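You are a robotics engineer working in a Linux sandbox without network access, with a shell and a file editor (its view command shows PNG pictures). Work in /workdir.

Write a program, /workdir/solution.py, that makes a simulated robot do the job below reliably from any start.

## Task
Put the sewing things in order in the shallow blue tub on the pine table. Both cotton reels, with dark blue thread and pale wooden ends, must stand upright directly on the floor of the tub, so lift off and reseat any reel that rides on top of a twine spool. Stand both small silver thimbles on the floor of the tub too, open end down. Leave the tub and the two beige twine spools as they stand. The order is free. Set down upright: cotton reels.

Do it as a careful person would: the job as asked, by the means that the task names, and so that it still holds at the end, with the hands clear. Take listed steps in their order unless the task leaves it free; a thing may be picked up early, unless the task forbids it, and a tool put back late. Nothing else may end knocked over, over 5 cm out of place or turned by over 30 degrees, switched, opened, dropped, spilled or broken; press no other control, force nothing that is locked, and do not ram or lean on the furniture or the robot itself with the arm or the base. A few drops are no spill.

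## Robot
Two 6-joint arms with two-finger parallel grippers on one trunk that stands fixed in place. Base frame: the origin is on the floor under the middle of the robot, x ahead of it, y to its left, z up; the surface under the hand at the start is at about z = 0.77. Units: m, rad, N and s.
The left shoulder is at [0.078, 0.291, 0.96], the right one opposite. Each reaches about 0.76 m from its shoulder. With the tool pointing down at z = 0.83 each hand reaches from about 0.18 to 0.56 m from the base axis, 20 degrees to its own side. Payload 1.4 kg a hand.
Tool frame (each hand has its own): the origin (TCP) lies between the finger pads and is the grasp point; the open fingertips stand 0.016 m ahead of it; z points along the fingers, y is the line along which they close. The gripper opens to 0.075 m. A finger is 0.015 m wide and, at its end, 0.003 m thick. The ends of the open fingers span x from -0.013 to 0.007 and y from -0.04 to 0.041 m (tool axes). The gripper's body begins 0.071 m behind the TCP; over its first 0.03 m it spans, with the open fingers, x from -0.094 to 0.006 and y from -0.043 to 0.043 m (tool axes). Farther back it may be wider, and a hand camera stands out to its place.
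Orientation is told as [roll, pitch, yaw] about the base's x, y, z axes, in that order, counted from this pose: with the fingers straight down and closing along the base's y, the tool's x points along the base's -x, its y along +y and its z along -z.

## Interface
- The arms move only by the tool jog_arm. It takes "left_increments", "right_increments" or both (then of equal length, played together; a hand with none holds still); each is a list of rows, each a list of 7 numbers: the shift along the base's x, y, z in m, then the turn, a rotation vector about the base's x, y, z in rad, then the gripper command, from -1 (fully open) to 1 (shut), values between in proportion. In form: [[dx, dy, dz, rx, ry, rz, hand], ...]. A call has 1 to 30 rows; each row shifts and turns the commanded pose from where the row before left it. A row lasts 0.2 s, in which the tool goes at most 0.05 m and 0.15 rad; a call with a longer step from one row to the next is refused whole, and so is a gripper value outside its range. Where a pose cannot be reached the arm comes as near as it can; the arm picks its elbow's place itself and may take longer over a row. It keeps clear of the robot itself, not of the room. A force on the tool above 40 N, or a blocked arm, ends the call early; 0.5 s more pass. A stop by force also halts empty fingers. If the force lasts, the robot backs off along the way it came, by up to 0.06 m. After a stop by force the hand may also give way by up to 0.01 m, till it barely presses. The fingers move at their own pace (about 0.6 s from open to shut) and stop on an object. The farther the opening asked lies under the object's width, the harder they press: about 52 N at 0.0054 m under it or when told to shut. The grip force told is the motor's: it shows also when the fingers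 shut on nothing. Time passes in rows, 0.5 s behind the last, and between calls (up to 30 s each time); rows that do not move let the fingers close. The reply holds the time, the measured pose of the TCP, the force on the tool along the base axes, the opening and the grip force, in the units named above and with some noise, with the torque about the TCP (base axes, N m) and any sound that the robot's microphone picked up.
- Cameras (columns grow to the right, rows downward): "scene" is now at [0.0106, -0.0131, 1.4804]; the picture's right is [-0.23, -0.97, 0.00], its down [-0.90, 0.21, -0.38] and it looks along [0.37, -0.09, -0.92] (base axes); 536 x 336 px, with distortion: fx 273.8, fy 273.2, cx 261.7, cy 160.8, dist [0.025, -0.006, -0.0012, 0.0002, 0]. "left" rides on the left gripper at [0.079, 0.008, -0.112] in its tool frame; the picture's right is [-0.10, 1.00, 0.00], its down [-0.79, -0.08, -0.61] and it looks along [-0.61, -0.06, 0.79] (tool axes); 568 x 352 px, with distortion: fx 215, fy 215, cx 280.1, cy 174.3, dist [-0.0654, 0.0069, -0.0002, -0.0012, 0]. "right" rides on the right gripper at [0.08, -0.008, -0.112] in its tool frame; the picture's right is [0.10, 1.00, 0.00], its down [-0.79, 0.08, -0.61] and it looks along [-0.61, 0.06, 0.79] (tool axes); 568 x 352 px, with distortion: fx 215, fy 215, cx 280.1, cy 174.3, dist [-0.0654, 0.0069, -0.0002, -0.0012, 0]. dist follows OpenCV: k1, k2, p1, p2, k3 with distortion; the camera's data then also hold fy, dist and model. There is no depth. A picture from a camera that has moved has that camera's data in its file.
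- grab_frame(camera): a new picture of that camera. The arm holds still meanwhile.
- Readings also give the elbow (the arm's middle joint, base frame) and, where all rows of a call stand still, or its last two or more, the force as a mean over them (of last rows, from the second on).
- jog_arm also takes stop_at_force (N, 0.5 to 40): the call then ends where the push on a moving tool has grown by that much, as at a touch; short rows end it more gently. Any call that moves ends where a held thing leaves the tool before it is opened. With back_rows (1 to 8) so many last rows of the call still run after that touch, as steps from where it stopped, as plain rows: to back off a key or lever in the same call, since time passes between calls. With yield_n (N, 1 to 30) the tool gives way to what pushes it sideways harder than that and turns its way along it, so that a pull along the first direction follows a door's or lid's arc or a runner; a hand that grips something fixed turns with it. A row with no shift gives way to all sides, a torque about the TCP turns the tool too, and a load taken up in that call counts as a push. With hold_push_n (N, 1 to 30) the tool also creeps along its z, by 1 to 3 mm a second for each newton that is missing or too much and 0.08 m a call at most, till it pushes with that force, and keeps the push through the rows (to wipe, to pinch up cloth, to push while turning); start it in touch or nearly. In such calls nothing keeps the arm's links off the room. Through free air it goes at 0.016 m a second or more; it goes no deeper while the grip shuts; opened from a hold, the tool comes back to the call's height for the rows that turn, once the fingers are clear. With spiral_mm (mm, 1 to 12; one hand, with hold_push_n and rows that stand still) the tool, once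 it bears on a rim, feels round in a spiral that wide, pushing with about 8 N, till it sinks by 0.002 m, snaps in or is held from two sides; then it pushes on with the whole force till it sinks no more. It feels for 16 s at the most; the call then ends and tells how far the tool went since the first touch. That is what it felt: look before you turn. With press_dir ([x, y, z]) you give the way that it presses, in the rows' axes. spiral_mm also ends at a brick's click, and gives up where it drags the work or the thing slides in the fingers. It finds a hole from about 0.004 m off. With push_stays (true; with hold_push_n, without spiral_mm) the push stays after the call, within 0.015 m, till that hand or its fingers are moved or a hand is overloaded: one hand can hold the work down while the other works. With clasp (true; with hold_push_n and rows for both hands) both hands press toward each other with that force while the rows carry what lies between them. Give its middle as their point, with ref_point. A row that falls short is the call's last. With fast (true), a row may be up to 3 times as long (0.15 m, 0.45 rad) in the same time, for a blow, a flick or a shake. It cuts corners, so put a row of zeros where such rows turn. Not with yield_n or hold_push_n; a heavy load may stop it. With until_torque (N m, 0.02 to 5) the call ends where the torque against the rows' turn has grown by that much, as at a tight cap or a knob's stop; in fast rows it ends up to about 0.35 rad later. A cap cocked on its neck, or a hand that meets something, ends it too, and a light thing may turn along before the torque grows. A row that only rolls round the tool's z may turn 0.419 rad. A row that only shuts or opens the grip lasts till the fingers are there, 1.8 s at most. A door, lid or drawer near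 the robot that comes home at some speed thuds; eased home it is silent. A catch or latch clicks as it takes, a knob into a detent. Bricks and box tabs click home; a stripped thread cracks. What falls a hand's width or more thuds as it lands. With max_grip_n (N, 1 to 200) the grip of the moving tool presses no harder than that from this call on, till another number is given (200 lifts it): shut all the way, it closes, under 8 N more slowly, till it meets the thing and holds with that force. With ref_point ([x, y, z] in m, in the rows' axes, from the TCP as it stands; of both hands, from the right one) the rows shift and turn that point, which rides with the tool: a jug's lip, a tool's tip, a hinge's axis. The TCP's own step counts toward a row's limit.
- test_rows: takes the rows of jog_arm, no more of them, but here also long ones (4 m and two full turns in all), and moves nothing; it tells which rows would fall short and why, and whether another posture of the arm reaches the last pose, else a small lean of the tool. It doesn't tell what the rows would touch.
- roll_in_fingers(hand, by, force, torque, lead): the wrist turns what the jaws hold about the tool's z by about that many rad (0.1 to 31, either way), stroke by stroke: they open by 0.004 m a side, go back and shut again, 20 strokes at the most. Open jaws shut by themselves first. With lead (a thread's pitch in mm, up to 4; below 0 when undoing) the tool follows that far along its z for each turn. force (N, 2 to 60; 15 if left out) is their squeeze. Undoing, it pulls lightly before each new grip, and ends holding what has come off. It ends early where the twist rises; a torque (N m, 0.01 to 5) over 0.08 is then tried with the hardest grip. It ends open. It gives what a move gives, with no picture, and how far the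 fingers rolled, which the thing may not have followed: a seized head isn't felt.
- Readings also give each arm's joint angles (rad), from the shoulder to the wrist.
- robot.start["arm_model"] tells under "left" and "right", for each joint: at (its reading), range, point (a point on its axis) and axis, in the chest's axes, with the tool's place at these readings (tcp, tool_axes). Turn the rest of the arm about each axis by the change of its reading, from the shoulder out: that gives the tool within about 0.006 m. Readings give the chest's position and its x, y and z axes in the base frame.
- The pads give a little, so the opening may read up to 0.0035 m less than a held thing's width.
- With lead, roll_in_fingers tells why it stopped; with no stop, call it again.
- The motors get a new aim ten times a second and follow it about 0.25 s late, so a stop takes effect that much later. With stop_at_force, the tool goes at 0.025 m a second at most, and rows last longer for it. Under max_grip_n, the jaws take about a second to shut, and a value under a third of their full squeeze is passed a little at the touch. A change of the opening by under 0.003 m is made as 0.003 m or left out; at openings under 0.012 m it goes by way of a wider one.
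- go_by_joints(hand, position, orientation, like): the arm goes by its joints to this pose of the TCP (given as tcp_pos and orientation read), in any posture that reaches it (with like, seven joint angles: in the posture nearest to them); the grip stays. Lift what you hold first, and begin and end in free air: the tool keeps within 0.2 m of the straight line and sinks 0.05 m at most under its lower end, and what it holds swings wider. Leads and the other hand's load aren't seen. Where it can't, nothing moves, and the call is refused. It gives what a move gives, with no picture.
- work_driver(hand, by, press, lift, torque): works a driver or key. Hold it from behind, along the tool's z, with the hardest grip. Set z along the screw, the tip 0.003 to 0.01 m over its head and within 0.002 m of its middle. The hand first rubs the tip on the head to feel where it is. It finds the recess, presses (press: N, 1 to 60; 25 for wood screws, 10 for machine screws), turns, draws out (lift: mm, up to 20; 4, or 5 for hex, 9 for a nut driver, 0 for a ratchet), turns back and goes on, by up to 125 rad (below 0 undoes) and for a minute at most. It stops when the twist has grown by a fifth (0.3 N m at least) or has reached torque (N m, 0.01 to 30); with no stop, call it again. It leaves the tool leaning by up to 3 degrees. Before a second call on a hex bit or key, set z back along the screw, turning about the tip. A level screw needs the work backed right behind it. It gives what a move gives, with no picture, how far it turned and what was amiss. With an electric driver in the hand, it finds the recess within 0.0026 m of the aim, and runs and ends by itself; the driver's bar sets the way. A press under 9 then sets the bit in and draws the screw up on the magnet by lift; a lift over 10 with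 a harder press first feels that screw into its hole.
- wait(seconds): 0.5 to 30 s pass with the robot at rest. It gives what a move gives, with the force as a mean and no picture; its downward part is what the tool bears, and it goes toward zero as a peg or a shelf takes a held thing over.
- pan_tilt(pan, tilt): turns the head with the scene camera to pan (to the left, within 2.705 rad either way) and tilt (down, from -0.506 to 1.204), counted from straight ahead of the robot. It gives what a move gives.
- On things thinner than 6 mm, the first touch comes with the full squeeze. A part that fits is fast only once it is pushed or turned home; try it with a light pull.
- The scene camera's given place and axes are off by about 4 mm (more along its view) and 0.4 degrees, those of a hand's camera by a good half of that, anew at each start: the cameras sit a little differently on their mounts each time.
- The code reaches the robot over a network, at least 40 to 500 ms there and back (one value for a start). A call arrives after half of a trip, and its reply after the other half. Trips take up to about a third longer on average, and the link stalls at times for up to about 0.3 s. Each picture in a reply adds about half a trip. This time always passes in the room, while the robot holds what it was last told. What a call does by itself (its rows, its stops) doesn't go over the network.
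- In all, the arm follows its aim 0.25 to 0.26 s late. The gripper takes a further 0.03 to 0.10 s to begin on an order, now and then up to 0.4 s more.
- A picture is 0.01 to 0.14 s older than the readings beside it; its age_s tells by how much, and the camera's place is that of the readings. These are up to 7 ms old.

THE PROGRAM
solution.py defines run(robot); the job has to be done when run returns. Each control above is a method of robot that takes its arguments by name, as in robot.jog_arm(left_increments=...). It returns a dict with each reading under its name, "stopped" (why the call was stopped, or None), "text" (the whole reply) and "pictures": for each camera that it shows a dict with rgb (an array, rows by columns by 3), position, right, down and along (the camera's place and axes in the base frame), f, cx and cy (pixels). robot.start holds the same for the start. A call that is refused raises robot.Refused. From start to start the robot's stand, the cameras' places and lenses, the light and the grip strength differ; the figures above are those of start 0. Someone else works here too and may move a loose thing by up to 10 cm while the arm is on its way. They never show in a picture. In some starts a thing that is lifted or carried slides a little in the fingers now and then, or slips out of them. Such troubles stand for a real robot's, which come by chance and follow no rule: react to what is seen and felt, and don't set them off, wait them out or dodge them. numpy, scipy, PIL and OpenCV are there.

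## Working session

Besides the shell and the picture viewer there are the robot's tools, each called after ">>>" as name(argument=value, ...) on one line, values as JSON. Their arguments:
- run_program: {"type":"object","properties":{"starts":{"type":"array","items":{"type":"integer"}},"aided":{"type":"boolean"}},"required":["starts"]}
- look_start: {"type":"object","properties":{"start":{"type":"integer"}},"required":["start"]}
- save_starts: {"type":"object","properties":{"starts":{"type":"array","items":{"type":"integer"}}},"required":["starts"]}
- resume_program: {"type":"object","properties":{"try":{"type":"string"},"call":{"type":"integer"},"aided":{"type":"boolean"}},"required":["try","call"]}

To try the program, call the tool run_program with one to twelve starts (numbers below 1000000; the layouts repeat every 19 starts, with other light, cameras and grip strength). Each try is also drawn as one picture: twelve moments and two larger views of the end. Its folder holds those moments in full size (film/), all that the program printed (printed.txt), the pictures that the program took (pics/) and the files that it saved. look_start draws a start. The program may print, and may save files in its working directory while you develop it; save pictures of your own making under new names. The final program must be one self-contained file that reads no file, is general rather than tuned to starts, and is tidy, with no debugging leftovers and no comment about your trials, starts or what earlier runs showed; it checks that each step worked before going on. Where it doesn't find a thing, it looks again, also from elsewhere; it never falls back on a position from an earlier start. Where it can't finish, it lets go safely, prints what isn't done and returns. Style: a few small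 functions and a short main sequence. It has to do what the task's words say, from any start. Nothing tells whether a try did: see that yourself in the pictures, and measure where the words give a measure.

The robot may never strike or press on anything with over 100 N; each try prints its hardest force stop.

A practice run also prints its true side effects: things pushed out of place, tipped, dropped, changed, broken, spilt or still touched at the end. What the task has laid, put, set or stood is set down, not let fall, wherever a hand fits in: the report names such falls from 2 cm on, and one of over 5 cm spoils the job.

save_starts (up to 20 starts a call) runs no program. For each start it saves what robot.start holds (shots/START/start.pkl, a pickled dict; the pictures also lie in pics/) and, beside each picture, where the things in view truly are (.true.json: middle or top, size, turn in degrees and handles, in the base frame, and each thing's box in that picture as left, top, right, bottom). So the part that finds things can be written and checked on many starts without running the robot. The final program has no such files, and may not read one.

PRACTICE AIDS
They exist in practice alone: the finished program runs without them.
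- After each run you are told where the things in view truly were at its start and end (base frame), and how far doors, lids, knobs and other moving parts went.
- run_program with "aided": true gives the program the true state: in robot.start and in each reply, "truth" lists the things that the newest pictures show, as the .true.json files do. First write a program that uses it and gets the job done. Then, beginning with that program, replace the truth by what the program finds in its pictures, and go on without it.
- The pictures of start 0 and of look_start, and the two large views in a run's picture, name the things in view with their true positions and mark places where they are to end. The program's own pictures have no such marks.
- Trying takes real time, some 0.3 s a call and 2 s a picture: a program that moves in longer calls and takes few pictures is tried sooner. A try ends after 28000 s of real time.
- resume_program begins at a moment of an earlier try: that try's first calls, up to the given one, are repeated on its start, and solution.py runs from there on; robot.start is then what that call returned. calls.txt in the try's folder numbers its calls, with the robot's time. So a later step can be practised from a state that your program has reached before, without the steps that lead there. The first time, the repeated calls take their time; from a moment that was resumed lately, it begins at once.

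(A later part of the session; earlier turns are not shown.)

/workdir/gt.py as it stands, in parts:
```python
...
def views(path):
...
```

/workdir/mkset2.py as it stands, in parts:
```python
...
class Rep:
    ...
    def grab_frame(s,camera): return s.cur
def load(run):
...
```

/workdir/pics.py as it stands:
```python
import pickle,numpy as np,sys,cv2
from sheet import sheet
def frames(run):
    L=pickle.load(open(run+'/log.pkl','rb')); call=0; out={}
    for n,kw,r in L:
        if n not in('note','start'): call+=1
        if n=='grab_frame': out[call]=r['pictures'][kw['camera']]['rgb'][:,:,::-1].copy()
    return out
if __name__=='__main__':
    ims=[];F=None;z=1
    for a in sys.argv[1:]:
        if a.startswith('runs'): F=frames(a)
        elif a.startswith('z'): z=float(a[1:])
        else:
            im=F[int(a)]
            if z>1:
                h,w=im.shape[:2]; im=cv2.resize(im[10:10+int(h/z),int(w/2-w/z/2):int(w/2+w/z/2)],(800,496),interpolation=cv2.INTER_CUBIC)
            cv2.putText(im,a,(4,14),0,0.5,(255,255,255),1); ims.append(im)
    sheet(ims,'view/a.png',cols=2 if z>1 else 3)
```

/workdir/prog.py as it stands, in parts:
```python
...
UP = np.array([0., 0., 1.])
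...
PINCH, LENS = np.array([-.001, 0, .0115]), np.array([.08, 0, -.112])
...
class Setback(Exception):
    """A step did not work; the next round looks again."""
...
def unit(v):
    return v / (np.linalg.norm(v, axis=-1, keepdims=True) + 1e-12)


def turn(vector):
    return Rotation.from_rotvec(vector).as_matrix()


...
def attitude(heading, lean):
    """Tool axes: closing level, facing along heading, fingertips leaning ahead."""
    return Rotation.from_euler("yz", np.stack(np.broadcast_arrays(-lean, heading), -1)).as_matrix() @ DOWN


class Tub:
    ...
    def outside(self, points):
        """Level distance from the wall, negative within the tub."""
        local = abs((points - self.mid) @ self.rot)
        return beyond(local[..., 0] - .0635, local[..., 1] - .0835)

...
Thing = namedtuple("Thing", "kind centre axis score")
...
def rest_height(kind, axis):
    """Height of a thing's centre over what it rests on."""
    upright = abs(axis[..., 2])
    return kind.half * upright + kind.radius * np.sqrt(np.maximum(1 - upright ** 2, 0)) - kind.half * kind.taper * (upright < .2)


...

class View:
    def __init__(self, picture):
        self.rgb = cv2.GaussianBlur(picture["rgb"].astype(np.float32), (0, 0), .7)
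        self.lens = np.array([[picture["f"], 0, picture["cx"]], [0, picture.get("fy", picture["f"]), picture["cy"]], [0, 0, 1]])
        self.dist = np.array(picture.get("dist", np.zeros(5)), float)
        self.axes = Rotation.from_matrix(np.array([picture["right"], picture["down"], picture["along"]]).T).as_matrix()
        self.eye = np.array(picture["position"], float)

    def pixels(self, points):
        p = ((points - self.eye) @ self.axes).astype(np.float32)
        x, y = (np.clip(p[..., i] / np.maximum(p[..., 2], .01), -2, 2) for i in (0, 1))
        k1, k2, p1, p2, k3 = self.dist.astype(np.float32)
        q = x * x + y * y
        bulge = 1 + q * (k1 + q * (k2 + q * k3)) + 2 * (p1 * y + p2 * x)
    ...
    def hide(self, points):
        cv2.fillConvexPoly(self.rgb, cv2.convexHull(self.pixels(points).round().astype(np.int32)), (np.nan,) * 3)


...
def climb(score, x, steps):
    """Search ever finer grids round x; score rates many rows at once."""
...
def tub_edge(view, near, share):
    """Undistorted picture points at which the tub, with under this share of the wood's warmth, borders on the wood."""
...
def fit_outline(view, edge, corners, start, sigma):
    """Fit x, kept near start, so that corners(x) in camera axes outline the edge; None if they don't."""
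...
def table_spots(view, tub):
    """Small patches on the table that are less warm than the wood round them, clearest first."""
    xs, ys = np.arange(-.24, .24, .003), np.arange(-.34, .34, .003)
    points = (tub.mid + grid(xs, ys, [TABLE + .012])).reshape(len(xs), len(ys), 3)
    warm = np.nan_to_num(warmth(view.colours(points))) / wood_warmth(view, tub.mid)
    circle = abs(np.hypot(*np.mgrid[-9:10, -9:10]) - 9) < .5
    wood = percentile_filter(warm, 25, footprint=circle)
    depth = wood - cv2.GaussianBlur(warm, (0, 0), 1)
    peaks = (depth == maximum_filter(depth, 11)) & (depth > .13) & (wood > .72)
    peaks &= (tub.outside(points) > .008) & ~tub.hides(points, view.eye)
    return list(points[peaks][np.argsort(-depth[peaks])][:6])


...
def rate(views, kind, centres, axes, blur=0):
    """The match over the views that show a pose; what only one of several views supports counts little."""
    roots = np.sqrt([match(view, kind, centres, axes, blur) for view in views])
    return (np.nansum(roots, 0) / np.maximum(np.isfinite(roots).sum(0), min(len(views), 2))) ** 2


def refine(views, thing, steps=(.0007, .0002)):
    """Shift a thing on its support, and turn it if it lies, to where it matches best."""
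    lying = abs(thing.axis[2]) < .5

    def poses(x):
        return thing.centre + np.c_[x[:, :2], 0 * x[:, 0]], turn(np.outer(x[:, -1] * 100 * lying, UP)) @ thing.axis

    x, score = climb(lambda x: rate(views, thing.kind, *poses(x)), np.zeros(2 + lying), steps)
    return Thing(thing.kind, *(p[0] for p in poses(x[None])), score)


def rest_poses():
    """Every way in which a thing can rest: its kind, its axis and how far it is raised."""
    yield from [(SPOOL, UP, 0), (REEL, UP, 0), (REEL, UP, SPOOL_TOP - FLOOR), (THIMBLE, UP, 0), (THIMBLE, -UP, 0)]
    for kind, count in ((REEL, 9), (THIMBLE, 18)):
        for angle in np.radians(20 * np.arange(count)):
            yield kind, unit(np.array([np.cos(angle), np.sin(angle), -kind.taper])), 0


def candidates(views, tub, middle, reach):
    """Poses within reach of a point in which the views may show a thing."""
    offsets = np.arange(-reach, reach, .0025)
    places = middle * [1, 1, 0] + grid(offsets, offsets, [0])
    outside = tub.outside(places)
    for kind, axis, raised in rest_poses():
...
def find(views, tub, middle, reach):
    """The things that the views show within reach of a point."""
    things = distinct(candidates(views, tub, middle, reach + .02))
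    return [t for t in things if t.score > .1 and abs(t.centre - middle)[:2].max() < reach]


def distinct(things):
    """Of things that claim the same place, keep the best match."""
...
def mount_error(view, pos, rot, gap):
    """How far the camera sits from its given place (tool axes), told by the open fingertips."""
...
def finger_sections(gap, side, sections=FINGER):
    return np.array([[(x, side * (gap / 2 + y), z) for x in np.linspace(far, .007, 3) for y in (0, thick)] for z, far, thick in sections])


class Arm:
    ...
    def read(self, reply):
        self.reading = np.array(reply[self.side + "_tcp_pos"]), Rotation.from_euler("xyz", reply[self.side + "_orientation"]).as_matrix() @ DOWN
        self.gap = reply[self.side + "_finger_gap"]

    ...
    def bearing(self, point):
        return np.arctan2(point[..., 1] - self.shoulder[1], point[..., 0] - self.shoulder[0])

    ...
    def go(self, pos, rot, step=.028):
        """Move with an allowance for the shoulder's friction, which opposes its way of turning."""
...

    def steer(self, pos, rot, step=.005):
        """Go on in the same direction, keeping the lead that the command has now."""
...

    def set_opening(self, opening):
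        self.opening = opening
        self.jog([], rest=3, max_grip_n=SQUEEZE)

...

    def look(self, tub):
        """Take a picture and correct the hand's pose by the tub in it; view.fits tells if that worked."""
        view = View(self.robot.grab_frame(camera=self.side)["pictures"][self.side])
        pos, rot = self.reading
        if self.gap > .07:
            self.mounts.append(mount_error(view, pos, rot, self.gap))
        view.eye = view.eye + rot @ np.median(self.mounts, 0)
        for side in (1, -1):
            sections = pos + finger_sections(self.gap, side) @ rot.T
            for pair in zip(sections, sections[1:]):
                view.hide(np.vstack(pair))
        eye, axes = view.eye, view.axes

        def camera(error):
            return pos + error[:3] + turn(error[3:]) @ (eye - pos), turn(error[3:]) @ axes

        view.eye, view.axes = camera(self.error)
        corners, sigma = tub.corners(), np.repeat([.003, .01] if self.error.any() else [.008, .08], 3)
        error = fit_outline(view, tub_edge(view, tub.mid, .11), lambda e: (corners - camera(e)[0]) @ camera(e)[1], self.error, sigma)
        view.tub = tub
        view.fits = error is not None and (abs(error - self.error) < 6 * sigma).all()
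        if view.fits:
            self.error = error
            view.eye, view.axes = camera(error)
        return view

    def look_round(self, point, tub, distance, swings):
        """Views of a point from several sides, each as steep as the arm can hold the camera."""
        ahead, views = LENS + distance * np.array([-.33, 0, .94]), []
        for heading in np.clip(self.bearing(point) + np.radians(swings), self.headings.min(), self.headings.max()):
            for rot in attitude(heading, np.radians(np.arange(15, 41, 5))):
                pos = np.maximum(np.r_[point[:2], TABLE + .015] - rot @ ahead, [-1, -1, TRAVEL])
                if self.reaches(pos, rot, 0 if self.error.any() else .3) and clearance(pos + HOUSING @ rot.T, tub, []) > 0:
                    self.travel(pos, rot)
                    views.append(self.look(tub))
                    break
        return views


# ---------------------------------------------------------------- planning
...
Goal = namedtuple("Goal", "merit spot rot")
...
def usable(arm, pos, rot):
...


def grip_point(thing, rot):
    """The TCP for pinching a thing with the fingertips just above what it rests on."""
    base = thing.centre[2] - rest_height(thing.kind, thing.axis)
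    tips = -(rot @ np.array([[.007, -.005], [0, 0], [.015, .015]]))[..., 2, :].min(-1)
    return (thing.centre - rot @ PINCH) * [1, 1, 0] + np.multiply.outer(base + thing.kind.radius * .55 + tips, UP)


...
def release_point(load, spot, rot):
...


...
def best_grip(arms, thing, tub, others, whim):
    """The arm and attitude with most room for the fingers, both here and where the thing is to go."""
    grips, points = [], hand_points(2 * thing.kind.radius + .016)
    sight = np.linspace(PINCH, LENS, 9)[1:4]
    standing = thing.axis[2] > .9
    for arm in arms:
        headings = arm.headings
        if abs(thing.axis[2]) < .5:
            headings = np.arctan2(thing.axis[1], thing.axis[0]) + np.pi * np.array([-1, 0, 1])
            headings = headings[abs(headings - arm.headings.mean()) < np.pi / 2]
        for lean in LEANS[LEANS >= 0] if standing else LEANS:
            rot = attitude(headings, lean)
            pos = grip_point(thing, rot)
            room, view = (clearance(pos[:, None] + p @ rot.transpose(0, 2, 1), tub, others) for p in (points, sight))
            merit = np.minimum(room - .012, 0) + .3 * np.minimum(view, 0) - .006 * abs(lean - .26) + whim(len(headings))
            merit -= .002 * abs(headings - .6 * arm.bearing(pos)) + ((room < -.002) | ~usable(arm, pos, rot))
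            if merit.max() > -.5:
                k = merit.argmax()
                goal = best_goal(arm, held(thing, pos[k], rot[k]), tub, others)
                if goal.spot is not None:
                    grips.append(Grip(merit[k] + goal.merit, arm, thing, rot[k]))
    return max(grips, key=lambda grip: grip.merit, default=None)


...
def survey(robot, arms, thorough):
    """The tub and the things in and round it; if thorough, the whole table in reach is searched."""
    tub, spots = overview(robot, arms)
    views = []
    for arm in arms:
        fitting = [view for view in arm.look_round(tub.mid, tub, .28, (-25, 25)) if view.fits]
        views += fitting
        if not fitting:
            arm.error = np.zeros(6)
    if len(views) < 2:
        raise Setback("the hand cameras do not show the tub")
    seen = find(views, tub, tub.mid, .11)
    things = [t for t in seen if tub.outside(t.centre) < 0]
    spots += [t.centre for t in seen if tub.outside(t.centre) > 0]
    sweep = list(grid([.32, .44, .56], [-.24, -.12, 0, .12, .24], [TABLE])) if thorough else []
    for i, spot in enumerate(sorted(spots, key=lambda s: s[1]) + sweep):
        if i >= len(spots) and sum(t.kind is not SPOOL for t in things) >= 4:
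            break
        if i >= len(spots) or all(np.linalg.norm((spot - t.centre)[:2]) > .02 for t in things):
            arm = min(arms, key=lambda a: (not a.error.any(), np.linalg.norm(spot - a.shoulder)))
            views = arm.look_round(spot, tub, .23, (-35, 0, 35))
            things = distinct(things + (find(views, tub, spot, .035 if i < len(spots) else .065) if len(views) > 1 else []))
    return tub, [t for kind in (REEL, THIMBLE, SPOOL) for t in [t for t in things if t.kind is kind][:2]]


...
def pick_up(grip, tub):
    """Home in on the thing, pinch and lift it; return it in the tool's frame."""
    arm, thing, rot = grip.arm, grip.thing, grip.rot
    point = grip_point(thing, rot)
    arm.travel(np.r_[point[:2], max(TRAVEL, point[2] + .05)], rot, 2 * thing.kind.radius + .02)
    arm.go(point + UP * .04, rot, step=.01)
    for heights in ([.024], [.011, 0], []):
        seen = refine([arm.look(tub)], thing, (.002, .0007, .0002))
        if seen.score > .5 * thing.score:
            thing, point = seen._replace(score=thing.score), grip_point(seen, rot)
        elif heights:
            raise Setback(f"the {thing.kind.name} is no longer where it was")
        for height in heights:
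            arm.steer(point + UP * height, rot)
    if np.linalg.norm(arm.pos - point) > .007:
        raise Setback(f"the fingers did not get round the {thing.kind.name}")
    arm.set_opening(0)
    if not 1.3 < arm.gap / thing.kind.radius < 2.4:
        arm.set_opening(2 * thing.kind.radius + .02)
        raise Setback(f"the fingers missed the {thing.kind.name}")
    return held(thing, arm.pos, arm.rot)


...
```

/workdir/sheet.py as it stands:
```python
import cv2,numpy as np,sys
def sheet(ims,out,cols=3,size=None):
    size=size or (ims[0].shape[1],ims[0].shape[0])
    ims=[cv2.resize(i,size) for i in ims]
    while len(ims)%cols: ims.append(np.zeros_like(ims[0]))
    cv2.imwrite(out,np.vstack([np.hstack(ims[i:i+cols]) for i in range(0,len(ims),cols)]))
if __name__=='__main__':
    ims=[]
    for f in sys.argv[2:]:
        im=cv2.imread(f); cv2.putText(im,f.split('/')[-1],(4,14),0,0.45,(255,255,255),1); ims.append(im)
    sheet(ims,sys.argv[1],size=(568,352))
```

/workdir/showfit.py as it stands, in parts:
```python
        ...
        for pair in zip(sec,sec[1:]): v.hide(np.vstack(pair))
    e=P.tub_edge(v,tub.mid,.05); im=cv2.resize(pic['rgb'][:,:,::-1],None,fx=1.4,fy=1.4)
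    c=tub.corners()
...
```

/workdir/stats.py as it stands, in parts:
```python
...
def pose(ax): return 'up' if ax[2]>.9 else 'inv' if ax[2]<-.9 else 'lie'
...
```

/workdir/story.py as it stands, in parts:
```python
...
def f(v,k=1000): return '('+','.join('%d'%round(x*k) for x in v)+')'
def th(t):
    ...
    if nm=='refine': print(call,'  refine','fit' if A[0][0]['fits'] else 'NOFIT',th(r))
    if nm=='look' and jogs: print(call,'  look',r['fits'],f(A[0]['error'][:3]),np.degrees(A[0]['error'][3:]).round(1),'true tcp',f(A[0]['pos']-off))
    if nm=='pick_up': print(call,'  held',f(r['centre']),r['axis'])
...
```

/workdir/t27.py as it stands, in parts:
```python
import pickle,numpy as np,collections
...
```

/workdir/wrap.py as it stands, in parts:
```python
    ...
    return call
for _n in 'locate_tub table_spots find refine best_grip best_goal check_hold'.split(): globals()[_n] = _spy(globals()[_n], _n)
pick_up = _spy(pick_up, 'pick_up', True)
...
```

View /workdir/view/a.png

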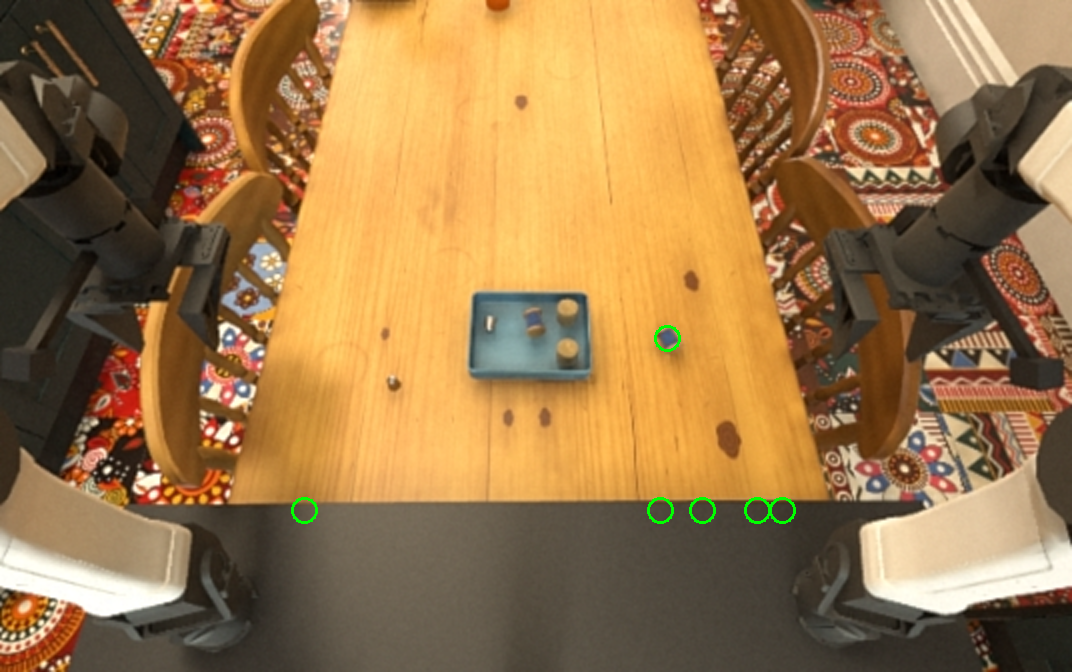

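```bash
cd /workdir && python - <<'EOF'
s=open('prog.py').read()
def rep(a,b):
    global s
    assert s.count(a)==1,(s.count(a),a)
    s=s.replace(a,b)
def block(start,end,new):
    global s
    i=s.index(start); j=s.index(end,i+1); s=s[:i]+new+s[j:]
rep("percentile_filter(warm, 25, footprint=circle)",'percentile_filter(warm, 25, footprint=circle, mode="nearest")')
rep('''class View:
    def __init__(self, picture):
''','''class View:
    """A picture with its camera; fits tells whether the tub's outline has confirmed the camera's pose."""

    def __init__(self, picture, tub=None):
        self.tub, self.fits = tub, False
''')
block("def refine(","def rest_poses",'''def refine(views, thing, steps=(.0007, .0002)):
    """Shift a thing on its support, and turn it if it lies, to where it matches best."""
    lying = abs(thing.axis[2]) < .5

    def poses(x):
        return thing.centre + np.c_[x[:, :2], 0 * x[:, 0]], turn(np.outer(x[:, -1] * 100 * lying, UP)) @ thing.axis

    x = np.zeros(2 + lying)
    for step in steps:
        x, score = climb(lambda tries: rate(views, thing.kind, *poses(tries), .7 * step), x, [step])
    return Thing(thing.kind, *(p[0] for p in poses(x[None])), score)


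def triangulate(views, thing):
    """Shift a thing freely, mostly along the last line of sight, to where it matches all views best."""
    sight = unit(thing.centre - views[-1].eye)
    level = unit(np.cross(sight, UP))
    ways = np.array([level, np.cross(sight, level), 5 * sight])
    x, _ = climb(lambda x: rate(views, thing.kind, thing.centre + x @ ways, thing.axis) - 20 * ((x @ ways) ** 2).sum(1),
                 np.zeros(3), (.001, .0004, .00015))
    return thing._replace(centre=thing.centre + x @ ways)


''')
block("    def look(self, tub):","    def look_round",'''    def look(self, tub, correct=True):
        """Take a picture, blank the fingers in it and correct the hand's pose by the tub that it shows."""
        view = View(self.robot.grab_frame(camera=self.side)["pictures"][self.side], tub)
        pos, rot = self.reading
        if self.gap > .07:
            self.mounts.append(mount_error(view, pos, rot, self.gap))
        view.eye = view.eye + rot @ np.median(self.mounts, 0)
        for side in (1, -1):
            sections = pos + finger_sections(self.gap, side) @ rot.T
            for pair in zip(sections, sections[1:]):
                view.hide(np.vstack(pair))
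        eye, axes = view.eye, view.axes

        def camera(error):
            return pos + error[:3] + turn(error[3:]) @ (eye - pos), turn(error[3:]) @ axes

        view.eye, view.axes = camera(self.error)
        if correct:
            corners, sigma = tub.corners(), np.repeat([.003, .01] if self.error.any() else [.008, .08], 3)
            error = fit_outline(view, tub_edge(view, tub.mid, .11), lambda e: (corners - camera(e)[0]) @ camera(e)[1],
                                self.error, sigma)
            if error is not None and (abs(error - self.error) < 6 * sigma).all():
                self.error, view.fits = error, True
                view.eye, view.axes = camera(error)
        return view

''')
rep('''    def set_opening(self, opening):''','''    def settle(self, pos, rot):
        """Make up for what friction has held back; tell whether the hand is there."""
        if np.linalg.norm(self.pos - pos) > .0035:
            self.steer(pos, rot)
        return np.linalg.norm(self.pos - pos) < .007

    def set_opening(self, opening):''')
rep('''            merit -= .002 * abs(headings - .6 * arm.bearing(pos)) + ((room < -.002) | ~usable(arm, pos, rot))
''','''            merit -= .002 * abs(headings - .6 * arm.bearing(pos)) + .04 * np.linalg.norm(thing.centre - arm.shoulder)
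            merit -= (room < -.002) | ~usable(arm, pos, rot)
''')
rep('''            things = distinct(things + (find(views, tub, spot, .035 if i < len(spots) else .065) if len(views) > 1 else []))
''','''            seen = find(views, tub, spot, .035 if i < len(spots) else .065) if len(views) > 1 else []
            things = distinct(things + [t for t in seen if tub.outside(t.centre) > 0])
''')
block("    for heights in ([.024], [.011, 0], []):","    arm.set_opening(0)",'''    views = []
    for heights in ([.024], [.011, 0]):
        views.append(arm.look(tub, correct=not views))
        thing = refine(views[-1:], thing, (.003, .001, .0003))
        if thing.score < .5 * grip.thing.score:
            raise Setback(f"the {thing.kind.name} is no longer where it was")
        for height in heights:
            arm.steer(grip_point(thing, rot) + UP * height, rot)
    thing = triangulate(views + [arm.look(tub, correct=False)], thing)
    if not arm.settle(grip_point(thing, rot), rot):
        raise Setback(f"the fingers did not get round the {thing.kind.name}")
''')
rep('''    if np.linalg.norm(arm.pos - point) > .007:
        raise Setback(f"the {load.kind.name} did not get down")''','''    if not arm.settle(point, goal.rot):
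        raise Setback(f"the {load.kind.name} did not get down")''')
open('prog.py','w').write(s)
w=open('wrap.py').read().replace("find refine best_grip","find refine triangulate best_grip"); open('wrap.py','w').write(w)
t=open('story.py').read().replace("    if nm=='look' and jogs","    if nm=='triangulate': print(call,'  triang',th(r),'moved',f(r['centre']-A[1]['centre']))\n    if nm=='look' and jogs"); open('story.py','w').write(t)
EOF
python t27.py; cat prog.py wrap.py > solution.py; python -c "import solution"; sed -i 's/tub_edge(v,tub.mid,.05)/tub_edge(v,tub.mid,.11)/' showfit.py
```

```text
147 276 [0.71 1.36 0.26] [3.78 3.15 0.41] [10.18  8.27  1.83] Counter()
```

>>> run_program(starts=[17,18,22,25,133,134,124,140], aided=true)

```text
start 17: the program ran to its end; ended at 502 s after 223 calls; force stops 0; side effects: none; picture: runs/015_start17/film.png
truly, at the start (base frame, m): cotton reel middle [0.418, -0.062, 0.826], turned 90.0 degrees; tablet tub top [0.45, -0.01, 0.774], turned 90.0 degrees; cotton reel middle [0.37, -0.17, 0.786], turned 90.0 degrees; thimble middle [0.39, 0.15, 0.781], turned 90.0 degrees; thimble middle [0.49, 0.15, 0.781], turned 90.0 degrees; twine spool middle [0.418, -0.062, 0.792], turned 90.0 degrees; twine spool middle [0.482, -0.062, 0.792], turned 90.0 degrees; tablet tub middle [0.45, -0.01, 0.785], turned 90.0 degrees
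truly, at the end (base frame, m): cotton reel middle [0.463, -0.011, 0.79], turned 88.0 degrees; tablet tub top [0.45, -0.01, 0.774], turned 90.0 degrees; cotton reel middle [0.421, 0.03, 0.79], turned 101.0 degrees; thimble middle [0.421, -0.014, 0.785], turned 11.0 degrees; thimble middle [0.478, 0.041, 0.785], turned 110.0 degrees; twine spool middle [0.418, -0.062, 0.792], turned 90.0 degrees; twine spool middle [0.482, -0.062, 0.792], turned 90.0 degrees; tablet tub middle [0.45, -0.01, 0.785], turned 90.0 degrees
Trying again: the thimble is no longer where it was
Done.

start 18: the program ran to its end; ended at 341 s after 199 calls; force stops 0; side effects: none; picture: runs/015_start18/film.png
truly, at the start (base frame, m): cotton reel middle [0.418, -0.062, 0.826], turned 90.0 degrees; tablet tub top [0.45, -0.01, 0.774], turned 90.0 degrees; cotton reel middle [0.37, -0.17, 0.786], turned 90.0 degrees; thimble middle [0.39, 0.15, 0.781], turned 90.0 degrees; thimble middle [0.49, 0.15, 0.781], turned 90.0 degrees; twine spool middle [0.418, -0.062, 0.792], turned 90.0 degrees; twine spool middle [0.482, -0.062, 0.792], turned 90.0 degrees; tablet tub middle [0.45, -0.01, 0.785], turned 90.0 degrees
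truly, at the end (base frame, m): cotton reel middle [0.421, -0.011, 0.79], turned 61.0 degrees; tablet tub top [0.45, -0.01, 0.774], turned 90.0 degrees; cotton reel middle [0.476, -0.01, 0.79], turned 90.0 degrees; thimble middle [0.422, 0.04, 0.785], turned 110.0 degrees; thimble middle [0.478, 0.04, 0.785], turned 110.0 degrees; twine spool middle [0.418, -0.062, 0.792], turned 90.0 degrees; twine spool middle [0.482, -0.062, 0.792], turned 90.0 degrees; tablet tub middle [0.45, -0.01, 0.785], turned 90.0 degrees
Done.

start 22: the program ran to its end; ended at 445 s after 228 calls; force stops 0; side effects: none; picture: runs/015_start22/film.png
truly, at the start (base frame, m): cotton reel middle [0.418, -0.062, 0.826], turned 90.0 degrees; tablet tub top [0.45, -0.01, 0.774], turned 90.0 degrees; cotton reel middle [0.37, -0.17, 0.786], turned 90.0 degrees; thimble middle [0.39, 0.15, 0.781], turned 90.0 degrees; thimble middle [0.49, 0.15, 0.781], turned 90.0 degrees; tablet tub middle [0.45, -0.01, 0.785], turned 90.0 degrees; twine spool middle [0.418, -0.062, 0.792], turned 90.0 degrees; twine spool middle [0.482, -0.062, 0.792], turned 90.0 degrees
truly, at the end (base frame, m): cotton reel middle [0.419, -0.005, 0.79], turned 59.0 degrees; tablet tub top [0.449, -0.006, 0.774], turned 90.0 degrees; cotton reel middle [0.477, -0.005, 0.79], turned 90.0 degrees; thimble middle [0.477, 0.043, 0.785], turned 109.0 degrees; thimble middle [0.424, 0.044, 0.785], turned 114.0 degrees; twine spool middle [0.417, -0.058, 0.792], turned 90.0 degrees; twine spool middle [0.481, -0.059, 0.792], turned 90.0 degrees; tablet tub middle [0.449, -0.006, 0.785], turned 90.0 degrees
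Trying again: the thimble is no longer where it was
Done.

start 25: the program ran to its end; ended at 381 s after 199 calls; force stops 0; side effects: none; picture: runs/015_start25/film.png
truly, at the start (base frame, m): cotton reel middle [0.468, -0.062, 0.826], turned 90.0 degrees; tablet tub top [0.5, -0.01, 0.774], turned 90.0 degrees; cotton reel middle [0.42, -0.17, 0.786], turned 90.0 degrees; thimble middle [0.44, 0.15, 0.781], turned 90.0 degrees; thimble middle [0.54, 0.15, 0.781], turned 90.0 degrees; twine spool middle [0.468, -0.062, 0.792], turned 90.0 degrees; twine spool middle [0.532, -0.062, 0.792], turned 90.0 degrees; tablet tub middle [0.5, -0.01, 0.785], turned 90.0 degrees
truly, at the end (base frame, m): cotton reel middle [0.472, -0.01, 0.79], turned 81.0 degrees; tablet tub top [0.5, -0.01, 0.774], turned 90.0 degrees; cotton reel middle [0.525, -0.008, 0.79], turned 80.0 degrees; thimble middle [0.528, 0.038, 0.785], turned 110.0 degrees; thimble middle [0.472, 0.041, 0.785], turned 110.0 degrees; twine spool middle [0.468, -0.062, 0.792], turned 90.0 degrees; twine spool middle [0.532, -0.062, 0.792], turned 90.0 degrees
Done.

start 133: the program ran to its end; ended at 415 s after 229 calls; force stops 0; side effects: none; picture: runs/015_start133/film.png
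truly, at the start (base frame, m): cotton reel middle [0.418, -0.012, 0.826], turned 90.0 degrees; tablet tub top [0.45, 0.04, 0.774], turned 90.0 degrees; cotton reel middle [0.37, -0.12, 0.786], turned 90.0 degrees; thimble middle [0.39, 0.2, 0.781], turned 90.0 degrees; thimble middle [0.49, 0.2, 0.781], turned 90.0 degrees; tablet tub middle [0.45, 0.04, 0.785], turned 90.0 degrees; twine spool middle [0.418, -0.012, 0.792], turned 90.0 degrees; twine spool middle [0.482, -0.012, 0.792], turned 90.0 degrees
truly, at the end (base frame, m): cotton reel middle [0.477, 0.082, 0.79], turned 103.0 degrees; tablet tub top [0.45, 0.04, 0.774], turned 90.0 degrees; cotton reel middle [0.422, 0.053, 0.79], turned 100.0 degrees; thimble middle [0.421, 0.089, 0.785], turned 20.0 degrees; thimble middle [0.475, 0.038, 0.785], turned 17.0 degrees; tablet tub middle [0.45, 0.04, 0.785], turned 90.0 degrees; twine spool middle [0.418, -0.012, 0.792], turned 90.0 degrees; twine spool middle [0.482, -0.012, 0.792], turned 90.0 degrees
Trying again: the thimble is no longer where it was
Done.

start 134: the program ran to its end; ended at 340 s after 194 calls; force stops 0; side effects: none; picture: runs/015_start134/film.png
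truly, at the start (base frame, m): cotton reel middle [0.368, -0.062, 0.826], turned 90.0 degrees; tablet tub top [0.4, -0.01, 0.774], turned 90.0 degrees; cotton reel middle [0.32, -0.17, 0.786], turned 90.0 degrees; thimble middle [0.34, 0.15, 0.781], turned 90.0 degrees; thimble middle [0.44, 0.15, 0.781], turned 90.0 degrees; twine spool middle [0.368, -0.062, 0.792], turned 90.0 degrees; twine spool middle [0.432, -0.062, 0.792], turned 90.0 degrees; tablet tub middle [0.4, -0.01, 0.785], turned 90.0 degrees
truly, at the end (base frame, m): cotton reel middle [0.425, 0.027, 0.79], turned 90.0 degrees; tablet tub top [0.4, -0.01, 0.774], turned 90.0 degrees; cotton reel middle [0.373, -0.008, 0.79], turned 110.0 degrees; thimble middle [0.428, -0.012, 0.785], turned 20.0 degrees; thimble middle [0.371, 0.041, 0.785], turned 110.0 degrees; twine spool middle [0.368, -0.062, 0.792], turned 90.0 degrees; twine spool middle [0.432, -0.062, 0.792], turned 90.0 degrees; tablet tub middle [0.4, -0.01, 0.785], turned 90.0 degrees
Done.

start 124: the program ran to its end; ended at 434 s after 236 calls; force stops 0; side effects: none; picture: runs/015_start124/film.png
truly, at the start (base frame, m): cotton reel middle [0.468, -0.062, 0.826], turned 90.0 degrees; tablet tub top [0.5, -0.01, 0.774], turned 90.0 degrees; cotton reel middle [0.42, -0.17, 0.786], turned 90.0 degrees; thimble middle [0.44, 0.15, 0.781], turned 90.0 degrees; thimble middle [0.54, 0.15, 0.781], turned 90.0 degrees; tablet tub middle [0.5, -0.01, 0.785], turned 90.0 degrees; twine spool middle [0.468, -0.062, 0.792], turned 90.0 degrees; twine spool middle [0.532, -0.062, 0.792], turned 90.0 degrees
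truly, at the end (base frame, m): cotton reel middle [0.472, -0.01, 0.79], turned 80.0 degrees; tablet tub top [0.5, -0.01, 0.774], turned 90.0 degrees; cotton reel middle [0.528, -0.009, 0.79], turned 82.0 degrees; thimble middle [0.529, 0.04, 0.785], turned 110.0 degrees; thimble middle [0.473, 0.041, 0.785], turned 100.0 degrees; twine spool middle [0.468, -0.062, 0.792], turned 90.0 degrees; twine spool middle [0.532, -0.062, 0.792], turned 90.0 degrees
Trying again: the cotton reel is no longer where it was
Done.

start 140: the program ran to its end; ended at 375 s after 198 calls; force stops 0; side effects: none; picture: runs/015_start140/film.png
truly, at the start (base frame, m): cotton reel middle [0.418, -0.062, 0.826], turned 90.0 degrees; tablet tub top [0.45, -0.01, 0.774], turned 90.0 degrees; cotton reel middle [0.37, -0.17, 0.786], turned 90.0 degrees; thimble middle [0.39, 0.15, 0.781], turned 90.0 degrees; thimble middle [0.49, 0.15, 0.781], turned 90.0 degrees; tablet tub middle [0.45, -0.01, 0.785], turned 90.0 degrees; twine spool middle [0.418, -0.062, 0.792], turned 90.0 degrees; twine spool middle [0.482, -0.062, 0.792], turned 90.0 degrees
truly, at the end (base frame, m): cotton reel middle [0.419, -0.01, 0.79], turned 60.0 degrees; tablet tub top [0.45, -0.01, 0.774], turned 90.0 degrees; cotton reel middle [0.466, -0.007, 0.79], turned 90.0 degrees; thimble middle [0.476, 0.04, 0.785], turned 100.0 degrees; thimble middle [0.421, 0.04, 0.785], turned 110.0 degrees; twine spool middle [0.418, -0.062, 0.792], turned 90.0 degrees; twine spool middle [0.482, -0.062, 0.792], turned 90.0 degrees; tablet tub middle [0.45, -0.01, 0.785], turned 90.0 degrees
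Done.
```

```bash
cd /workdir && python stats.py 'runs/015*'; python story.py runs/015_start22 0 130 | cut -c1-260
```

```text
015_start17 r6 501s re0.27 reT0.25 spT0.26 th0.22 thT0.20 ref0.97 nofit8/75 tilt2 xy1 z-1..3 nudge0 moved 0.00 F
015_start18 r5 341s re0.26 reT0.25 spT0.30 th0.25 thT0.24 ref0.86 nofit8/67 tilt4 xy3 z-0..1 nudge0 moved F
015_start22 r6 445s re0.27 reT0.27 spT0.14 th0.29 thT0.25 ref0.95 nofit8/78 tilt2 xy2 z-0..3 nudge4 moved 0.00 F
015_start25 r5 381s re0.27 reT0.25 spT0.27 th0.24 thT0.23 ref0.98 nofit8/67 tilt2 xy3 z-1..1 nudge0 moved F 13:thT-lie0.12
015_start124 r6 434s re0.27 reT0.30 spT0.27 th0.26 thT0.21 ref0.93 nofit8/81 tilt2 xy3 z-0..3 nudge0 moved 0.00 F
015_start133 r6 415s re0.25 reT0.28 spT0.27 th0.13 thT0.16 ref1.02 nofit10/78 tilt5 xy1 z-1..2 nudge0 moved 0.00 F
015_start134 r5 339s re0.28 reT0.27 spT0.25 th0.26 thT0.23 ref0.68 nofit8/65 tilt2 xy3 z-2..4 nudge0 moved F
015_start140 r5 374s re0.26 reT0.25 spT0.24 th0.27 thT0.20 ref0.96 nofit8/67 tilt1 xy2 z-1..1 nudge0 moved F
4 == ROUND tub off (4,-1,0)
4 spots ['(366,-170)', '(495,154)', '(393,154)']
13 find 3.4s ++++ reel up 0.27 (-1,0,0) | spoo up 0.26 (1,1,0)
19 find 0.6s +++ reel up 0.27 (0,-3,0)
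26 find 0.5s +++ thim up 0.29 (-1,1,0)
32 find 0.4s +++ thim up 0.30 (-1,2,0)
32 grip 0.8s reel up 0.27 (-1,0,0) ('right', 'h25 l14', np.float64(0.0596))
36   refine fit reel up 0.39 (-2,0,0)
38   refine NOFIT reel up 0.38 (-2,0,0)
41   triang reel up 0.38 (0,1,-2) moved (1,1,-2)
42   held (-4,0,9) [-0.255  0.    -0.967]
42 goal ('(422,-10,774)', 'h-5 l14', np.float64(0.0778))
46    TRUTH [('cotton r', '(426,-12,831)', 2)]
46   hold fit (0,0,1) 1 gap 0.0271
48    TRUTH [('cotton r', '(421,-11,816)', 2)]
48   hold fit (0,0,-1) 2 gap 0.0271
55    TRUTH [('cotton r', '(420,-10,790)', 0)]
55 == ROUND tub off (4,-1,0)
55 spots ['(366,-170)', '(495,154)', '(393,151)']
64 find 3.1s ++++ reel up 0.29 (0,0,0) | spoo up 0.24 (1,1,0) | spoo up 0.15 (0,0,0)
70 find 0.6s +++ reel up 0.28 (-1,-5,0)
77 find 0.6s +++ thim up 0.30 (-1,2,0)
83 find 0.5s +++ thim up 0.30 (-1,1,0)
83 grip 0.9s reel up 0.28 (-1,-5,0) ('right', 'h15 l14', np.float64(0.0624))
87   refine fit reel up 0.37 (0,-2,0)
89   refine NOFIT reel up 0.40 (0,-3,0)
92   triang reel up 0.40 (1,-2,-2) moved (1,1,-2)
93   held (-5,0,9) [-0.259 -0.    -0.966]
93 goal ('(478,-10,774)', 'h15 l14', np.float64(0.0782))
97    TRUTH [('cotton r', '(481,-11,830)', 0)]
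97   hold fit (0,0,-1) 0 gap 0.0271
99    TRUTH [('cotton r', '(478,-11,812)', 0)]
99   hold fit (0,0,0) 0 gap 0.0271
106    TRUTH [('cotton r', '(478,-9,790)', 0)]
106 == ROUND tub off (4,-1,0)
106 spots ['(495,154)', '(393,154)']
115 find 3.3s ++++ reel up 0.36 (0,0,0) | reel up 0.28 (-1,0,0) | spoo up 0.26 (1,0,0) | spoo up 0.23 (0,0,0)
122 find 0.6s +++ thim up 0.29 (-1,1,0)
128 find 0.5s +++ thim up 0.29 (-1,2,0)
128 grip 0.6s thim up 0.29 (-1,1,0) ('left', 'h-15 l14', np.float64(0.0599))
```

```bash
cd /workdir && python story.py runs/015_start22 128 230 | cut -c1-260 | grep -v "^[0-9]* spots"; echo; python story.py runs/015_start133 0 300 | grep -E "find|TRUTH" | cut -c1-220 | tail -22
```

```text
128 find 0.5s +++ thim up 0.29 (-1,2,0)
128 grip 0.6s thim up 0.29 (-1,1,0) ('left', 'h-15 l14', np.float64(0.0599))
131    TRUTH [('thimble', '(558,141,781)', 0)]
131   refine fit thim up 0.00 FALSE(476,138,781)
135 == ROUND tub off (4,-1,0)
144 find 3.2s ++++ reel up 0.37 (0,0,0) | reel up 0.30 (0,0,0) | spoo up 0.24 (1,1,0) | spoo up 0.19 (1,0,0)
151 find 0.5s +++ thim up 0.30 (-1,2,0)
157 find 0.5s +++ thim up 0.30 (-1,2,0)
157 grip 0.8s thim up 0.30 (-1,2,0) ('left', 'h-14 l19', np.float64(0.0635))
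160   refine fit thim up 0.30 (-4,3,0)
162   refine NOFIT thim up 0.29 (-3,3,0)
165   triang thim up 0.29 (-1,1,-3) moved (2,-1,-3)
167   held (-4,0,11) [-0.336 -0.    -0.942]
167 goal ('(478,40,774)', 'h5 l20', np.float64(0.08))
171    TRUTH [('thimble', '(482,43,824)', 1)]
171   hold fit (0,0,0) 0 gap 0.0172
173    TRUTH [('thimble', '(479,41,810)', 1)]
173   hold fit (0,0,0) 0 gap 0.0172
180    TRUTH [('thimble', '(478,39,785)', 0)]
180 == ROUND tub off (4,-1,0)
189 find 3.2s ++++ reel up 0.36 (0,0,0) | thim up 0.29 (-1,0,0) | reel up 0.28 (0,0,0) | spoo up 0.21 (1,0,0) | spoo up 0.17 (0,1,0)
196 find 0.5s +++ thim up 0.30 (-1,2,0)
196 grip 0.4s thim up 0.30 (-1,2,0) ('left', 'h-15 l24', np.float64(0.0572))
199   refine fit thim up 0.31 (-2,4,0)
201   refine NOFIT thim up 0.31 (-2,3,0)
204   triang thim up 0.31 (-4,4,2) moved (-2,1,2)
205   held (1,0,8) [-0.423  0.    -0.906]
205 goal ('(422,40,774)', 'h5 l25', np.float64(0.08))
209    TRUTH [('thimble', '(430,43,820)', 0)]
209   hold fit (-1,0,-2) 7 gap 0.0172
211    TRUTH [('thimble', '(425,41,807)', 0)]
211   hold fit (0,0,0) 0 gap 0.0172
218    TRUTH [('cotton r', '(419,-5,790)', 0), ('cotton r', '(477,-5,790)', 0), ('thimble', '(477,43,785)', 0), ('thimble', '(424,44,785)', 0), ('twine sp', '(417,-58,792)', 0), ('twine sp', '(481,-59,792)', 0), ('tablet t', '(449,-6,785)', 0)]
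218 == ROUND tub off (4,-1,0)
227 find 3.1s ++++ reel up 0.38 (0,0,0) | reel up 0.30 (0,0,0) | thim up 0.28 (-1,0,0) | thim up 0.25 (-1,0,0) | spoo up 0.21 (-1,1,0) | spoo up 0.14 (1,-1,0)

71 find 0.7s +++ reel up 0.27 (1,0,0)
78 find 0.7s +++ thim up 0.28 (-1,-1,0)
84 find 0.6s +++ thim up 0.28 (-1,0,0)
98    TRUTH [('cotton r', '(425,50,825)', 1)]
100    TRUTH [('cotton r', '(425,53,815)', 1)]
107    TRUTH [('cotton r', '(422,53,790)', 0)]
116 find 3.2s ++++ reel up 0.35 (1,0,0) | spoo up 0.32 (1,0,0) | reel up 0.29 (1,0,0) | spoo up 0.28 (1,0,0)
123 find 0.7s +++ thim up 0.28 (0,-1,0)
129 find 0.6s +++ thim up 0.27 (-1,0,0)
132    TRUTH [('thimble', '(579,239,781)', 0)]
145 find 2.9s ++++ reel up 0.36 (1,0,0) | spoo up 0.33 (0,0,0) | reel up 0.28 (0,0,0) | spoo up 0.28 (1,0,0)
152 find 0.6s +++ thim up 0.26 (-1,0,0)
158 find 0.6s ++- thim up 0.13 (-2,0,0)
171    TRUTH [('thimble', '(429,91,825)', 5)]
173    TRUTH [('thimble', '(421,91,805)', 3)]
180    TRUTH [('thimble', '(421,89,785)', 0)]
189 find 3.1s ++++ reel up 0.35 (1,0,0) | spoo up 0.31 (1,0,0) | reel up 0.28 (0,0,0) | spoo up 0.27 (1,0,0) | thim up 0.16 (0,1,0)
196 find 0.6s ++- thim up 0.24 (1,-1,0)
210    TRUTH [('thimble', '(487,48,818)', 2)]
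212    TRUTH [('thimble', '(480,40,806)', 1)]
219    TRUTH [('thimble', '(475,38,785)', 0)]
228 find 2.9s ++++ reel up 0.36 (1,0,0) | spoo up 0.33 (1,0,0) | reel up 0.29 (1,0,0) | spoo up 0.29 (1,0,0) | thim up 0.28 (1,1,0) | thim up 0.16 (1,0,0)
```

```bash
cd /workdir && python story.py runs/015_start22 205 218 j | cut -c1-200; ls runs/015_start22/film; python pics.py runs/015_start22 204 209 211
```

```text
205   jog l 397.6 (554,140,792) [-0.005 -0.489 -0.269] elb 1.41 gap 0.0172 
205   held (1,0,8) [-0.423  0.    -0.906]
205 goal ('(422,40,774)', 'h5 l25', np.float64(0.08))
206   jog l 399.6 (551,141,839) [-0.004 -0.471 -0.27 ] elb 1.332 gap 0.0172 
207   jog l 402.9 (420,33,844) [-0.019 -0.469  0.084] elb 1.656 gap 0.0172 
208   jog l 404.5 (422,32,832) [-0.037 -0.485  0.093] elb 1.691 gap 0.0172 
209    TRUTH [('thimble', '(430,43,820)', 0)]
209   look True (7,9,-6) [1.7 2.5 0.3] true tcp (425,42,826)
209   hold fit (-1,0,-2) 7 gap 0.0172
210   jog l 406.5 (416,30,819) [-0.036 -0.48   0.098] elb 1.721 gap 0.0172 
211    TRUTH [('thimble', '(425,41,807)', 0)]
211   look True (7,10,-6) [1.7 2.4 0.3] true tcp (420,41,813)
211   hold fit (0,0,0) 0 gap 0.0172
212   jog l 408.5 (416,29,808) [-0.035 -0.475  0.103] elb 1.724 gap 0.0172 
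213   jog l 409.9 (416,29,798) [-0.039 -0.478  0.099] elb 1.745 gap 0.0172 
214   jog l 411.5 (416,28,798) [-0.039 -0.478  0.099] elb 1.745 gap 0.0281 
215   jog l 414.0 (414,31,885) [-0.023 -0.464  0.092] elb 1.576 gap 0.0281 
216   jog l 417.6 (272,350,992) [-0.021 -0.033 -0.005] elb 1.84 gap 0.0746 
218    TRUTH [('cotton r', '(419,-5,790)', 0), ('cotton r', '(477,-5,790)', 0), ('thimble', '(477,43,785)', 0), ('thimble', '(424,44,785)', 0), ('twine sp', '(417,-58,792)', 0), ('twine sp', '(481,-59
218 == ROUND tub off (4,-1,0)
218 spots []
00_0s.png
01_22s.png
02_53s.png
03_78s.png
04_103s.png
05_140s.png
06_180s.png
07_213s.png
08_261s.png
09_327s.png
10_387s.png
11_445s.png
```

View /workdir/view/a.png

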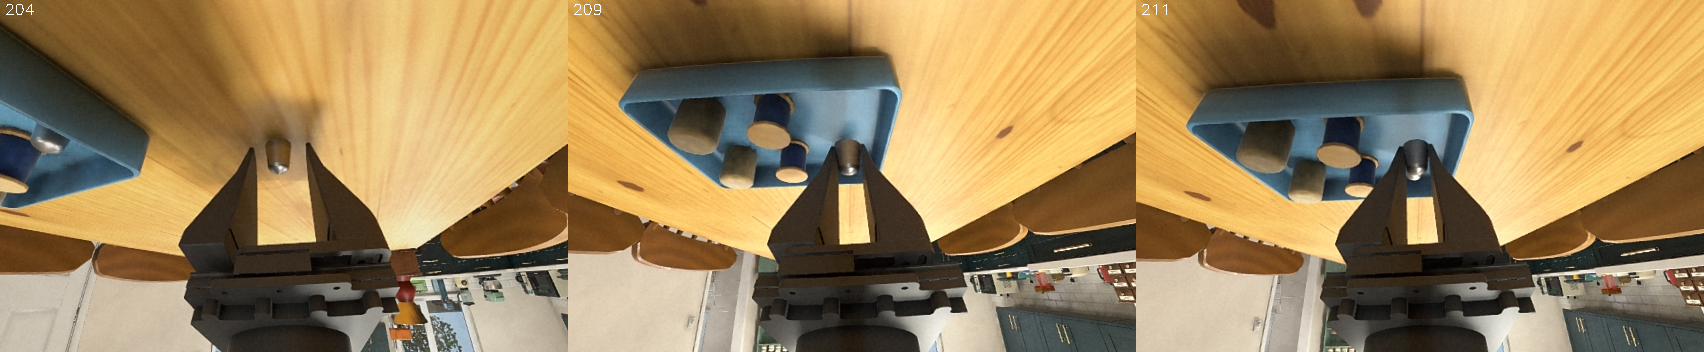

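```bash
cd /workdir && python - <<'EOF'
s=open('prog.py').read()
def rep(a,b):
    global s
    assert s.count(a)==1,(s.count(a),a)
    s=s.replace(a,b)
rep('''    base = thing.centre[2] - rest_height(thing.kind, thing.axis)
    tips = -(rot @ np.array([[.007, -.005], [0, 0], [.015, .015]]))[..., 2, :].min(-1)
    return (thing.centre - rot @ PINCH) * [1, 1, 0] + np.multiply.outer(base + thing.kind.radius * .55 + tips, UP)
''','''    height = thing.centre[2] - .4 * rest_height(thing.kind, thing.axis)
    tips = -(rot @ np.array([[.007, -.005], [0, 0], [.015, .015]]))[..., 2, :].min(-1)
    return (thing.centre - rot @ PINCH) * [1, 1, 0] + np.multiply.outer(height + tips, UP)
''')
rep('''                    views.append(self.look(tub))
                    break
        return views
''','''                    views.append(self.look(tub))
                    break
        fitting = [view for view in views if view.fits]
        return fitting if len(fitting) > 1 else views
''')
open('prog.py','w').write(s)
EOF
cat > drop.py <<'EOF'


# ---------------- practice of recovery: let go of some things on the way ----------------
_carry = carry
_state = dict(n=0, rng=None, plan=None)
def carry(arm, load, goal, others):
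    if _state['rng'] is None:
        _state['rng'] = np.random.default_rng(int(arm.robot.start['pictures']['scene']['rgb'].sum()) + SEED)
        _state['plan'] = {int(_state['rng'].integers(0, 2)), int(_state['rng'].integers(3, 5))}
    rng = _state['rng']; k = _state['n']; _state['n'] += 1
    if k not in _state['plan']:
        return _carry(arm, load, goal, others)
    here = arm.pos + arm.rot @ load.centre; f = rng.uniform(0, 1.0)
    spot = np.r_[(here + f * (goal.spot - here))[:2], goal.spot[2]]
    heading = np.arctan2(-arm.rot[0, 1], arm.rot[1, 1]); lean = np.arcsin(np.cross(arm.rot[:, 1], UP) @ arm.rot[:, 2])
    rot = attitude(heading, min(lean + rng.uniform(*TIP), .85))
    _carry(arm, load, Goal(0, spot, rot), others)
    print('practice drop', load.kind.name, round(f, 2))
    arm.set_opening(2 * load.kind.radius + .008); arm.set_opening(0)
    arm.go(release_point(load, np.r_[goal.spot[:2], .835], goal.rot), goal.rot, step=.016)
SEED, TIP = 0, (.2, .6)
EOF
cat prog.py wrap.py drop.py > solution.py; python -c "import solution"
```

```text
(no output)
```

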